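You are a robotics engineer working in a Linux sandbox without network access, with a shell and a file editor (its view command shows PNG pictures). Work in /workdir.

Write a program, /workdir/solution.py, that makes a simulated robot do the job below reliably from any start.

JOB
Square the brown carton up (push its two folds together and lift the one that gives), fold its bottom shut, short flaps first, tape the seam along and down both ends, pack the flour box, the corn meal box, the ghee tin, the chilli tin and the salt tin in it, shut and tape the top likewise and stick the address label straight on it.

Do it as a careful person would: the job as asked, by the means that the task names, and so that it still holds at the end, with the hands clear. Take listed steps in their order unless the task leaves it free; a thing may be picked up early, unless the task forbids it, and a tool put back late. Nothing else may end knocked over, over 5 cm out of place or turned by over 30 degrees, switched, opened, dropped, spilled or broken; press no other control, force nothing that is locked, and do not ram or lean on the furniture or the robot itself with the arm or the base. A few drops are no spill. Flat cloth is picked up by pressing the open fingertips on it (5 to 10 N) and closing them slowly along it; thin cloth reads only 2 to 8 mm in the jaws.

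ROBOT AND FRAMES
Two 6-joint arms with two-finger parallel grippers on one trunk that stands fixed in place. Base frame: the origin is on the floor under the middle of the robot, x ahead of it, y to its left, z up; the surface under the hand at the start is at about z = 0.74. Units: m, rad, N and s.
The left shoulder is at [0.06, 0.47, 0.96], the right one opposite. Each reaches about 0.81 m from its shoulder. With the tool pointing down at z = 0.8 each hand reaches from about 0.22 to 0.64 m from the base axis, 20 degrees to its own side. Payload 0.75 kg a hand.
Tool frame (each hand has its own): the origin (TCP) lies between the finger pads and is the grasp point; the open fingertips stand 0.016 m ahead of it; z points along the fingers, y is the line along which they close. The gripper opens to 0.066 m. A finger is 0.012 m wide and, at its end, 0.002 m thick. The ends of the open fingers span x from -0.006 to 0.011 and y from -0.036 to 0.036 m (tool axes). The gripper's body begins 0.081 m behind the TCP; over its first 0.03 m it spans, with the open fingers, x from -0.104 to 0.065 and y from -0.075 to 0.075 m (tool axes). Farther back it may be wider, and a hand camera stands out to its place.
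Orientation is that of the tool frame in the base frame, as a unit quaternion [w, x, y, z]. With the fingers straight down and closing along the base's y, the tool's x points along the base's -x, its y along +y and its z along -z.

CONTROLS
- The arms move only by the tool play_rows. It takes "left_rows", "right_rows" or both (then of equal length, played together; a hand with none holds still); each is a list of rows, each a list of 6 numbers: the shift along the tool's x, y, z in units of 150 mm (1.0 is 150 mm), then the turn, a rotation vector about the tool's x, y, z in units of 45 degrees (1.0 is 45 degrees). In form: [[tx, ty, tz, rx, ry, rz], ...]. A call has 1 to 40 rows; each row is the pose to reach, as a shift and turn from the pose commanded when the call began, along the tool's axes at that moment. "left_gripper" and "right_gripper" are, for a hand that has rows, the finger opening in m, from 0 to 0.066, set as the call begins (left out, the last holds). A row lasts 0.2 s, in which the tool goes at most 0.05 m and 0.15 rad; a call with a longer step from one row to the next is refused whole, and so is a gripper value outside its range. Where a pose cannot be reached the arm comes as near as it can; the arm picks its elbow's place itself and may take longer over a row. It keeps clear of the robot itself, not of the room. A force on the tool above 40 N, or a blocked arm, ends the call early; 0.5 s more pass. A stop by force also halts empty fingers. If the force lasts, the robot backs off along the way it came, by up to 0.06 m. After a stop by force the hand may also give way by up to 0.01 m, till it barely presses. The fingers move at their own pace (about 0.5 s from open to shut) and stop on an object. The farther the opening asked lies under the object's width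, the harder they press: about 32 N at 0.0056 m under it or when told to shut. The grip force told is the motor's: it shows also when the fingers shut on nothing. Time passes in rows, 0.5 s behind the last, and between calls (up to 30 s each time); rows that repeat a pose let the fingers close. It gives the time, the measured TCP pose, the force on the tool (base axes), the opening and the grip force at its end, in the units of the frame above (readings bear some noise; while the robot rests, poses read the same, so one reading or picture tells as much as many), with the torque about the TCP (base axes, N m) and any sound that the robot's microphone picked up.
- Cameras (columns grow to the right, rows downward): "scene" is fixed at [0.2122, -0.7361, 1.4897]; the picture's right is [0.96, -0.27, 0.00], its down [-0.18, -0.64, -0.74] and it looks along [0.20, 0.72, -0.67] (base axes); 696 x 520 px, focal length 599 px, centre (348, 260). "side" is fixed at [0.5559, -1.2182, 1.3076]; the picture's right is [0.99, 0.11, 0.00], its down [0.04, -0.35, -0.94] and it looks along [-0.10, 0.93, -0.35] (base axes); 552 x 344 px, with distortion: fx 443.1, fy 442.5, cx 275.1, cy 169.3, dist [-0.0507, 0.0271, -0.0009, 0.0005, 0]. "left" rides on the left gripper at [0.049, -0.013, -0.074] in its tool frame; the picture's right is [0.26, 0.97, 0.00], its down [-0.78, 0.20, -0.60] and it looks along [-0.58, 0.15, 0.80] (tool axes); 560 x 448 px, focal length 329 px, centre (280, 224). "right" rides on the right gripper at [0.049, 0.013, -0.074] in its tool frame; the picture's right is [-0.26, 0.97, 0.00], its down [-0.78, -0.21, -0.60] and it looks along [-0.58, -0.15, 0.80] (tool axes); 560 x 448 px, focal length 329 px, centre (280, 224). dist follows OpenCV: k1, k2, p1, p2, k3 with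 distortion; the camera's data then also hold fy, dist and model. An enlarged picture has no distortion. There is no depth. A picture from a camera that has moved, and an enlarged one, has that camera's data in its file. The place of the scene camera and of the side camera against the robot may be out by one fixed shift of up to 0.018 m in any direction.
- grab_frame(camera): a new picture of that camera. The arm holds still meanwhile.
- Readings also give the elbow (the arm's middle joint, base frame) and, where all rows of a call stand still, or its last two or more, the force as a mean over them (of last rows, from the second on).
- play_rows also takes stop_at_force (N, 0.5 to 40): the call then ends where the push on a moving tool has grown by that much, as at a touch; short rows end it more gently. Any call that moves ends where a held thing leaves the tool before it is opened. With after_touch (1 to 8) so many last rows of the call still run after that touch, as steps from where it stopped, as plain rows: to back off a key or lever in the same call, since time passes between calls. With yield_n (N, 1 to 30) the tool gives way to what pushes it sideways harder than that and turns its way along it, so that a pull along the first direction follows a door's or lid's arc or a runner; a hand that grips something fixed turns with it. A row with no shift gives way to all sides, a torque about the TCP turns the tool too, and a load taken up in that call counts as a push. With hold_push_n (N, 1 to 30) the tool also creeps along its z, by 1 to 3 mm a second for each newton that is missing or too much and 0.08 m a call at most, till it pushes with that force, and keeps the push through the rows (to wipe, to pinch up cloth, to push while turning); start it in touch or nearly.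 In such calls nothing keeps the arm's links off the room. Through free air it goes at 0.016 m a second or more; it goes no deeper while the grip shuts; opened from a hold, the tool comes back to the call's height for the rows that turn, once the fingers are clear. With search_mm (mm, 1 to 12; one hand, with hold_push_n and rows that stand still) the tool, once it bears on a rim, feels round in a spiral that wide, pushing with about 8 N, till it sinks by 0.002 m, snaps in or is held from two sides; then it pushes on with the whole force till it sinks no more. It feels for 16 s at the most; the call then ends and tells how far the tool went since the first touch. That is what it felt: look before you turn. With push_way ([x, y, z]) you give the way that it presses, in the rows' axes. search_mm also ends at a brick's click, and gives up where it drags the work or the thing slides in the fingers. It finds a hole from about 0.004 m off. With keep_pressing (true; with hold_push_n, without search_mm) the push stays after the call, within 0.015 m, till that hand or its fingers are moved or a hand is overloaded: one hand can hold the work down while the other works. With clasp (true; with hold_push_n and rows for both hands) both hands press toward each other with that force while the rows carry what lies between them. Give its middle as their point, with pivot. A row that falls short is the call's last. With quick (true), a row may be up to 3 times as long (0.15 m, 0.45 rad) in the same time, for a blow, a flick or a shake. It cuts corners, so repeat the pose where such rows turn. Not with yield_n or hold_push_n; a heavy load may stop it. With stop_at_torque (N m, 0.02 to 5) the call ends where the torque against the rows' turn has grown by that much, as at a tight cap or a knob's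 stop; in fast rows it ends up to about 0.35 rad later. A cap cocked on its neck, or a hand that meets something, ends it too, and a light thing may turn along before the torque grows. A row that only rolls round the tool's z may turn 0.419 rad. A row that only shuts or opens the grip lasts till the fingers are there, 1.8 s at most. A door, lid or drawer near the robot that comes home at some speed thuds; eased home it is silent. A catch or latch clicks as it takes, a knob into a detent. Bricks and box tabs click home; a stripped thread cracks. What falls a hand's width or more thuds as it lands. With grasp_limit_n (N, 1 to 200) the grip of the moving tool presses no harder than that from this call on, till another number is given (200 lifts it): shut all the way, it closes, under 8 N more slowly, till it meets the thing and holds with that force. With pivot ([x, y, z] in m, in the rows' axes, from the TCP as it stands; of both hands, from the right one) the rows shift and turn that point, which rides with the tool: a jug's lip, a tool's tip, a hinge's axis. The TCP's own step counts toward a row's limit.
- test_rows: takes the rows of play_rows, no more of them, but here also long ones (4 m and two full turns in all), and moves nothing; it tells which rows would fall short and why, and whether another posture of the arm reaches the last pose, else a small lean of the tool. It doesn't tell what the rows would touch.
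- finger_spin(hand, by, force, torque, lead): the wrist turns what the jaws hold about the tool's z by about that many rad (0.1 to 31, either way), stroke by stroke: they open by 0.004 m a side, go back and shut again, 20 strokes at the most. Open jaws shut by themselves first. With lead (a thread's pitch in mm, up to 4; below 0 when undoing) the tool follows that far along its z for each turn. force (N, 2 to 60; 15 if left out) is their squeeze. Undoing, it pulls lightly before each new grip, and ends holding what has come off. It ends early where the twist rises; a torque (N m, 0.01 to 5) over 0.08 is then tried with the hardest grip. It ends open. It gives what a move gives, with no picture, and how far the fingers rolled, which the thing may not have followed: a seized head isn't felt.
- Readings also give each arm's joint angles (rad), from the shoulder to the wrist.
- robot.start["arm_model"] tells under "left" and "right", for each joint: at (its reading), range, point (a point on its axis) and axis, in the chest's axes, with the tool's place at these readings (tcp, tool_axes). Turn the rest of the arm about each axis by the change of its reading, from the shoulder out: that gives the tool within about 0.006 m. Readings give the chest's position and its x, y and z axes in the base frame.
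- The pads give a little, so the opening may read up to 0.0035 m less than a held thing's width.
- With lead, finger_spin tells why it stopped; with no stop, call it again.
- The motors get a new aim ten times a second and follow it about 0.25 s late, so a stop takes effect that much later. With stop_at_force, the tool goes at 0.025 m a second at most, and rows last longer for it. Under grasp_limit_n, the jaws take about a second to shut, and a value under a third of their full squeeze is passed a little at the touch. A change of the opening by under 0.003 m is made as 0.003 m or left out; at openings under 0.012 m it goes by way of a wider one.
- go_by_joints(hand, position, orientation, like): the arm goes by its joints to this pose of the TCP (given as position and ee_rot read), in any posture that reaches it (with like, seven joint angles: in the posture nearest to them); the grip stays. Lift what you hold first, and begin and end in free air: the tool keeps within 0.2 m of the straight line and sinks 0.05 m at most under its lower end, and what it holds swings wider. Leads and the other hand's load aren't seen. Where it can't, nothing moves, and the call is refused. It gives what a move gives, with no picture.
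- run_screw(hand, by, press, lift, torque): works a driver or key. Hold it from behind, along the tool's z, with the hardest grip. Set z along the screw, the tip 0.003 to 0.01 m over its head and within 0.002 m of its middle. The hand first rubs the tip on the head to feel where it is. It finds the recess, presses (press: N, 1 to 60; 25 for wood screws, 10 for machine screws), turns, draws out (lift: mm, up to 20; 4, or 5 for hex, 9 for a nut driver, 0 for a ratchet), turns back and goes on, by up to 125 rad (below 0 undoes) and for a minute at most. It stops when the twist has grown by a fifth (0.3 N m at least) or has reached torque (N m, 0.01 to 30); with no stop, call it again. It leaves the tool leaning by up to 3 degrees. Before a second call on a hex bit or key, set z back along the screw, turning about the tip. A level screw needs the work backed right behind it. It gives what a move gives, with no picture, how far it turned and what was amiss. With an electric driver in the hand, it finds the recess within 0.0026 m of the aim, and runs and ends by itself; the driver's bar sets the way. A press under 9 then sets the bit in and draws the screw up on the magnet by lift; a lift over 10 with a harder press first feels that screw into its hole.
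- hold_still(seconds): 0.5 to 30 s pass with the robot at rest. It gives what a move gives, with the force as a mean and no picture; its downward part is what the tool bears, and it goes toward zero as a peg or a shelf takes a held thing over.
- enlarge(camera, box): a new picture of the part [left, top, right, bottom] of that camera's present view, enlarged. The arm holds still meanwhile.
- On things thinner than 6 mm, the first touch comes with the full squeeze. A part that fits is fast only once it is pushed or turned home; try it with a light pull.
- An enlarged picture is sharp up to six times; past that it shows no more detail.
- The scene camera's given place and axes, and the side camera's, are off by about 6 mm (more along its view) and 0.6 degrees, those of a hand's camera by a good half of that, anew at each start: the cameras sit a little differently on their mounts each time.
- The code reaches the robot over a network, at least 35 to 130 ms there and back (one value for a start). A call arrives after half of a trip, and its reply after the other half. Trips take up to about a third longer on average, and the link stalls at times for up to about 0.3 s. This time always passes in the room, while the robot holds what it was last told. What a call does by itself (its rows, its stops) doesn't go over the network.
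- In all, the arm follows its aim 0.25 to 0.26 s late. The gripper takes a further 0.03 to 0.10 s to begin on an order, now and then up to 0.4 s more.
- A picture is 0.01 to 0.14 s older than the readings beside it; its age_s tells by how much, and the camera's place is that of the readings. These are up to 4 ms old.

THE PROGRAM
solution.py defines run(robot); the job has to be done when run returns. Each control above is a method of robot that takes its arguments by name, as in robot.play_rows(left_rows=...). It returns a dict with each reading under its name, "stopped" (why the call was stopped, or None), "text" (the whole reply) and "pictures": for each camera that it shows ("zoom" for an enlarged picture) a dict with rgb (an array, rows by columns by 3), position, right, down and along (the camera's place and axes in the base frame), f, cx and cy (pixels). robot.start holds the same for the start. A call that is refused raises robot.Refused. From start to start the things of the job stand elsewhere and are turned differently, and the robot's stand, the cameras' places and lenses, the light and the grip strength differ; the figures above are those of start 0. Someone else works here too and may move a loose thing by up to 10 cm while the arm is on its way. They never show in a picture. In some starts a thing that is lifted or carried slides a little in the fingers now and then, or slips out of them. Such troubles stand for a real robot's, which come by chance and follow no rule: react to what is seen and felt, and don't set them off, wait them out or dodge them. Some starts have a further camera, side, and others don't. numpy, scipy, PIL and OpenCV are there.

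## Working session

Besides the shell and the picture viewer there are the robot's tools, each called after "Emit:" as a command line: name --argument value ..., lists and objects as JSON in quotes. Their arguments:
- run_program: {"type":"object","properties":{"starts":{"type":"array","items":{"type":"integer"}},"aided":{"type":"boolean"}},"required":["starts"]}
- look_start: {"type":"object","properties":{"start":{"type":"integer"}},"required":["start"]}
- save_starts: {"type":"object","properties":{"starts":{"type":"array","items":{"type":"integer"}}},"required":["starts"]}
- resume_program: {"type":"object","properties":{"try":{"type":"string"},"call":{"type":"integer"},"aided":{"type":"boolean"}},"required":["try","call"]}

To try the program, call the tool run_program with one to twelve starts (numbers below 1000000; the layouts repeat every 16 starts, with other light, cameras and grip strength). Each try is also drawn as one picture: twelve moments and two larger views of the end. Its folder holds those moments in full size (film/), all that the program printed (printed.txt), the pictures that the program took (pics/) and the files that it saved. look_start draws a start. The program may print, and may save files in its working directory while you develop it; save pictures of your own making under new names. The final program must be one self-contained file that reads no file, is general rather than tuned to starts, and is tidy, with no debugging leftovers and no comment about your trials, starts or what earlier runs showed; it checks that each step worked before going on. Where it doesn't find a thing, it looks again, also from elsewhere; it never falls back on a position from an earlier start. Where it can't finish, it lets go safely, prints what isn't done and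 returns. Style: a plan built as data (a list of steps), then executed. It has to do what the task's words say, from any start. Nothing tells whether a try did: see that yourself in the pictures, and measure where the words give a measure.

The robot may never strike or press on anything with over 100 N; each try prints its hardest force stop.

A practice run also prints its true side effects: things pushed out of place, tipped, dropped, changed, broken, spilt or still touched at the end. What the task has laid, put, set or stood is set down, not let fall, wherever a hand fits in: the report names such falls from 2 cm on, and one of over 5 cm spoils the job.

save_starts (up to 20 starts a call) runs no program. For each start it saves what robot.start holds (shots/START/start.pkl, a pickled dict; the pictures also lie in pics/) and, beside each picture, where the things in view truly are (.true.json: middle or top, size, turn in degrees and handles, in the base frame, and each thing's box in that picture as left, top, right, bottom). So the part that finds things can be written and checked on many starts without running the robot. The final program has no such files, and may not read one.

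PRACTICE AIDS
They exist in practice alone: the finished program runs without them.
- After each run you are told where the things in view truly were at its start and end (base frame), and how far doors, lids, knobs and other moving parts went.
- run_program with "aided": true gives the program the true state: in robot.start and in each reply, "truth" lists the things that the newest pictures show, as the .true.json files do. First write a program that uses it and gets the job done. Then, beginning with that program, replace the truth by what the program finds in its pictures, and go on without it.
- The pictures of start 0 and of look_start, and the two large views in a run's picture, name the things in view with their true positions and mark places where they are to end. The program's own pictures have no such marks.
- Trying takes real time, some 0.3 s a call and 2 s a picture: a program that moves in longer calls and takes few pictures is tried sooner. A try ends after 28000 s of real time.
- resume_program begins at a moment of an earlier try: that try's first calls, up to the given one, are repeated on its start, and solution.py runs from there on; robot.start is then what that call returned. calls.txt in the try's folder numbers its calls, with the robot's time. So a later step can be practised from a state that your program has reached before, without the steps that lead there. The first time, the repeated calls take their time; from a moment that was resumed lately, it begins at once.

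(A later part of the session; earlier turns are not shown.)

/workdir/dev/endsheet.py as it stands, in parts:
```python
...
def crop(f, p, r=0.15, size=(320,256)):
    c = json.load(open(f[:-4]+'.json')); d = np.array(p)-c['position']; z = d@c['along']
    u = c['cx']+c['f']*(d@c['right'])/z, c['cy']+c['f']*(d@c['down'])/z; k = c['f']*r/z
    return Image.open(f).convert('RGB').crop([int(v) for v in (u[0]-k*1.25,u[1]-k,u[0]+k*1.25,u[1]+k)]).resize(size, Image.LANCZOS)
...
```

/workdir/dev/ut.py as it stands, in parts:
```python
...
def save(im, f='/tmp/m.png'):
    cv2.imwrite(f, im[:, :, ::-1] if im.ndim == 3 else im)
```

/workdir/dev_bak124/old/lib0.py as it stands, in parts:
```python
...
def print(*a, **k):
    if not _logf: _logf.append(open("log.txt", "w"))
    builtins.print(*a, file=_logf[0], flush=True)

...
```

Emit:
resume_program --try "126_start121" --call 697

```text
start 121: the program ran to its end; ended at 1399 s after 8 calls; force stops 0; side effects: none; picture: runs/129_start121/film.png
truly, at the start (base frame, m): brown carton middle [0.423, 0.102, 0.742], turned -94.0 degrees; flour box middle [0.608, 0.311, 0.761], turned -37.0 degrees; brown carton inside top [0.378, 0.105, 0.818], turned -94.0 degrees; corn meal box middle [0.54, 0.492, 0.761], turned 10.0 degrees; ghee tin middle [0.369, 0.281, 0.761], turned -147.0 degrees; chilli tin middle [0.481, 0.382, 0.758], turned -93.0 degrees; salt tin middle [0.345, 0.384, 0.758], turned -31.0 degrees; address label middle [0.62, -0.43, 0.815], turned -112.0 degrees; brown carton back bottom flap middle [0.325, -0.042, 0.751], turned to 0.0 degrees (shut 90.0, open 0.0); brown carton right bottom flap middle [0.327, -0.072, 0.744], turned to -0.0 degrees (shut 90.0, open 0.0);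 brown carton front bottom flap middle [0.334, 0.108, 0.742], turned to 0.0 degrees (shut 90.0, open 0.0); brown carton back wall middle [0.414, -0.047, 0.751], turned to 178.0 degrees (shut 90.0, open 0.0); brown carton left bottom flap middle [0.34, 0.138, 0.748], turned to 0.0 degrees (shut 90.0, open 0.0); brown carton right wall middle [0.412, -0.077, 0.744], turned to 2.0 degrees (shut 90.0, open 0.0); brown carton left wall middle [0.425, 0.133, 0.748], turned to 2.0 degrees (shut 90.0, open 0.0); brown carton left top flap middle [0.51, 0.127, 0.748], turned to 0.0 degrees (shut 90.0, open 0.0)
truly, at the end (base frame, m): brown carton middle [0.335, -0.04, 0.792], turned 159.0 degrees; address label middle [0.348, -0.001, 0.845], turned -113.0 degrees; red tape gun middle [0.491, -0.232, 0.769], turned 17.0 degrees; brown carton left wall middle [0.46, -0.005, 0.792], turned to 87.8 degrees (shut 90.0, open 0.0); brown carton left top flap middle [0.423, 0.007, 0.839], turned to 90.0 degrees (shut 90.0, open 0.0); brown carton front top flap middle [0.348, -0.004, 0.843], turned to 90.3 degrees (shut 90.0, open 0.0); brown carton back top flap middle [0.371, 0.07, 0.843], turned to 90.3 degrees (shut 90.0, open 0.0); brown carton front bottom flap middle [0.348, -0.004, 0.742], turned to 90.0 degrees (shut 90.0, open 0.0); label feeder middle [0.644, -0.44, 0.777], turned -112.0 degrees; carton leaflet middle [0.774, 0.03, 0.873], turned -90.0 degrees; brown carton back wall middle [0.384, 0.105, 0.792], turned to 92.2 degrees (shut 90.0, open 0.0); brown carton right top flap middle [0.296, 0.058, 0.839], turned to 90.0 degrees (shut 90.0, open 0.0); brown carton right wall middle [0.26, 0.07, 0.792], turned to 87.8 degrees (shut 90.0, open 0.0)
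truly, parts that move: brown carton back bottom flap turns from 90 (shut) to 0 (open) degrees: 0 at the start, -2.1 to 90.4 on the way, 90 at the end; brown carton right bottom flap turns from 90 (shut) to 0 (open) degrees: -0 at the start, -0 to 148.7 on the way, 89.7 at the end; brown carton front bottom flap turns from 90 (shut) to 0 (open) degrees: 0 at the start, 0 to 90.4 on the way, 90 at the end; brown carton back wall turns from 90 (shut) to 0 (open) degrees: 178 at the start, 45 to 178 on the way, 92.2 at the end; brown carton left bottom flap turns from 90 (shut) to 0 (open) degrees: 0 at the start, 0 to 148.9 on the way, 89.7 at the end; brown carton right wall turns from 90 (shut) to 0 (open) degrees: 2 at the start, 2 to 135 on the way, 87.8 at the end; brown carton left wall turns from 90 (shut) to 0 (open) degrees: 2 at the start, 2 to 98 on the way, 87.8 at the end; brown carton left top flap turns from 90 (shut) to 0 (open) degrees: 0 at the start, -104.2 to 129.9 on the way, 90 at the end
[0.58, -0.2, 0.98] the right arm cannot reach its work
looked from [ 0.5269 -0.1795  0.9236]
```

Emit:
resume_program --try "126_start123" --call 685

```text
start 123: the program ran to its end; ended at 1434 s after 8 calls; force stops 0; side effects: none; picture: runs/130_start123/film.png
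truly, at the start (base frame, m): brown carton middle [0.469, 0.183, 0.742], turned -81.0 degrees; flour box middle [0.587, 0.405, 0.761], turned 154.0 degrees; brown carton inside top [0.425, 0.177, 0.818], turned -81.0 degrees; corn meal box middle [0.614, 0.587, 0.761], turned 156.0 degrees; ghee tin middle [0.444, 0.489, 0.761], turned -97.0 degrees; chilli tin middle [0.46, 0.574, 0.758], turned 103.0 degrees; salt tin middle [0.392, 0.374, 0.758], turned 94.0 degrees; address label middle [0.637, -0.327, 0.815], turned -85.0 degrees; brown carton back bottom flap middle [0.404, 0.022, 0.751], turned to 0.0 degrees (shut 90.0, open 0.0); brown carton right bottom flap middle [0.412, -0.007, 0.744], turned to -0.0 degrees (shut 90.0, open 0.0); brown carton back wall middle [0.492, 0.035, 0.751], turned to 178.0 degrees (shut 90.0, open 0.0); brown carton right wall middle [0.496, 0.005, 0.744], turned to 2.0 degrees (shut 90.0, open 0.0); brown carton front bottom flap middle [0.382, 0.17, 0.742], turned to 0.0 degrees (shut 90.0, open 0.0); brown carton left bottom flap middle [0.381, 0.2, 0.748], turned to 0.0 degrees (shut 90.0, open 0.0); brown carton back top flap middle [0.58, 0.049, 0.751], turned to 0.0 degrees (shut 90.0, open 0.0); brown carton right top flap middle [0.58, 0.018, 0.744], turned to -0.0 degrees (shut 90.0, open 0.0)
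truly, at the end (base frame, m): brown carton middle [0.35, -0.032, 0.792], turned 165.0 degrees; address label middle [0.361, 0.011, 0.845], turned -105.0 degrees; red tape gun middle [0.623, -0.162, 0.769], turned -1.0 degrees; brown carton left top flap middle [0.433, 0.023, 0.839], turned to 89.9 degrees (shut 90.0, open 0.0); brown carton left wall middle [0.47, 0.015, 0.792], turned to 87.6 degrees (shut 90.0, open 0.0); brown carton front top flap middle [0.36, 0.004, 0.843], turned to 90.2 degrees (shut 90.0, open 0.0); label feeder middle [0.663, -0.325, 0.777], turned -85.0 degrees; brown carton front bottom flap middle [0.36, 0.004, 0.742], turned to 90.0 degrees (shut 90.0, open 0.0); brown carton back top flap middle [0.374, 0.081, 0.843], turned to 90.2 degrees (shut 90.0, open 0.0); brown carton back wall middle [0.384, 0.117, 0.792], turned to 92.4 degrees (shut 90.0, open 0.0); brown carton right top flap middle [0.301, 0.062, 0.839], turned to 89.9 degrees (shut 90.0, open 0.0); brown carton right wall middle [0.263, 0.07, 0.792], turned to 87.6 degrees (shut 90.0, open 0.0); carton leaflet middle [0.805, 0.152, 0.873], turned -87.0 degrees
truly, parts that move: brown carton back bottom flap turns from 90 (shut) to 0 (open) degrees: 0 at the start, -1.9 to 90.4 on the way, 90 at the end; brown carton right bottom flap turns from 90 (shut) to 0 (open) degrees: -0 at the start, -0 to 149.1 on the way, 89.7 at the end; brown carton back wall turns from 90 (shut) to 0 (open) degrees: 178 at the start, 45 to 178 on the way, 92.4 at the end; brown carton right wall turns from 90 (shut) to 0 (open) degrees: 2 at the start, 2 to 135 on the way, 87.6 at the end; brown carton front bottom flap turns from 90 (shut) to 0 (open) degrees: 0 at the start, 0 to 90.4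 on the way, 90 at the end; brown carton left bottom flap turns from 90 (shut) to 0 (open) degrees: 0 at the start, 0 to 149.4 on the way, 89.7 at the end; brown carton back top flap turns from 90 (shut) to 0 (open) degrees: 0 at the start, -105.9 to 90.3 on the way, 90.2 at the end; brown carton right top flap turns from 90 (shut) to 0 (open) degrees: -0 at the start, -104.7 to 95.5 on the way, 89.9 at the end
[0.58, -0.2, 0.98] the right arm cannot reach its work
looked from [ 0.5269 -0.1765  0.9224]
```

```bash
cd /workdir; cp dev/final_v2.py solution.py; cmp solution.py runs/126_start112/solution.py && echo "restored: identical to the file of run 126"; ls runs | tail -5
```

```text
restored: identical to the file of run 126
126_start123
127_start113
128_start116
129_start121
130_start123
```

```bash
cd /workdir; python3 - <<'E'
import glob
from PIL import Image, ImageDraw
sheet=Image.new('RGB',(560*3,448))
for i,d in enumerate(('128_start116','129_start121','130_start123')):
    p=sorted(glob.glob(f'runs/{d}/pics/*_right.png'))[-1]
    im=Image.open(p).convert('RGB').crop((30,0,430,320)).resize((560,448),Image.LANCZOS); ImageDraw.Draw(im).text((4,4),d,fill='yellow')
    sheet.paste(im,(560*i,0))
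sheet.save('check/far3.png')
E
cmp solution.py dev/final_v2.py && python3 -c "import solution; print(len(solution.PLAN), 'steps')"; grep -nE "open\(|truth|pickle|imread|start ?[0-9]|debug|TODO" solution.py
```

```text
16 steps
948:def lying_open(F, shear):
1540:    measure(job, lying_open(shifted(F, 0.08 * F[:3, 0]), 0.2) if lifted else lying_open(F, rad(88)))
1603:    measure(job, *likeliest_first(held, standing(goal, 0, 0, False), lying_open(job.box, job.shear)))
```

View /workdir/check/far3.png

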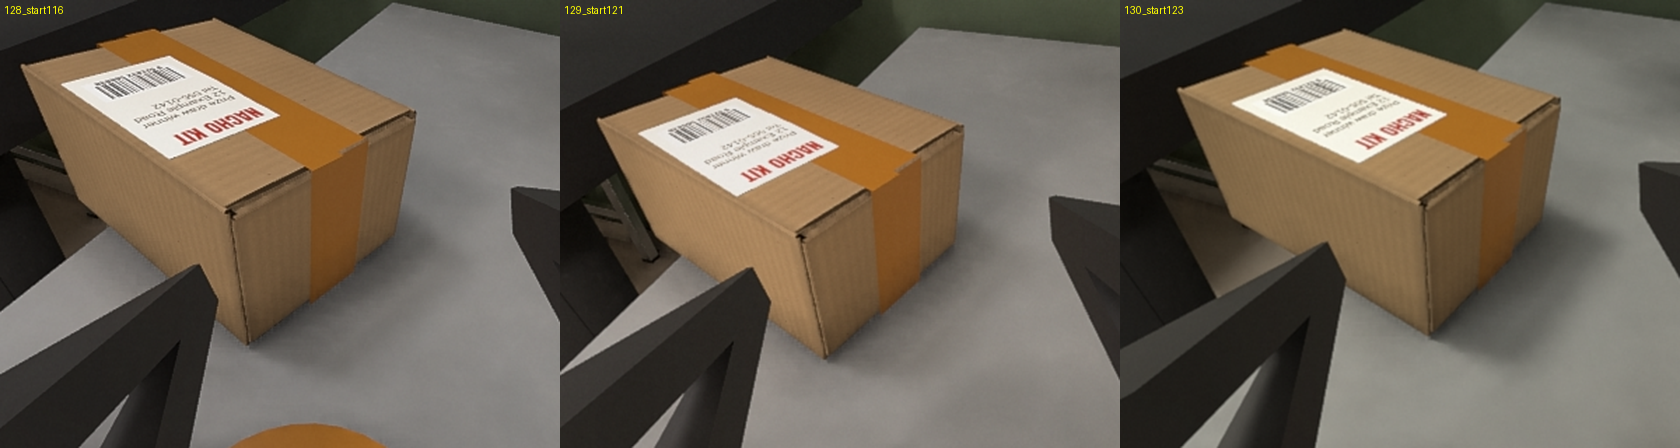

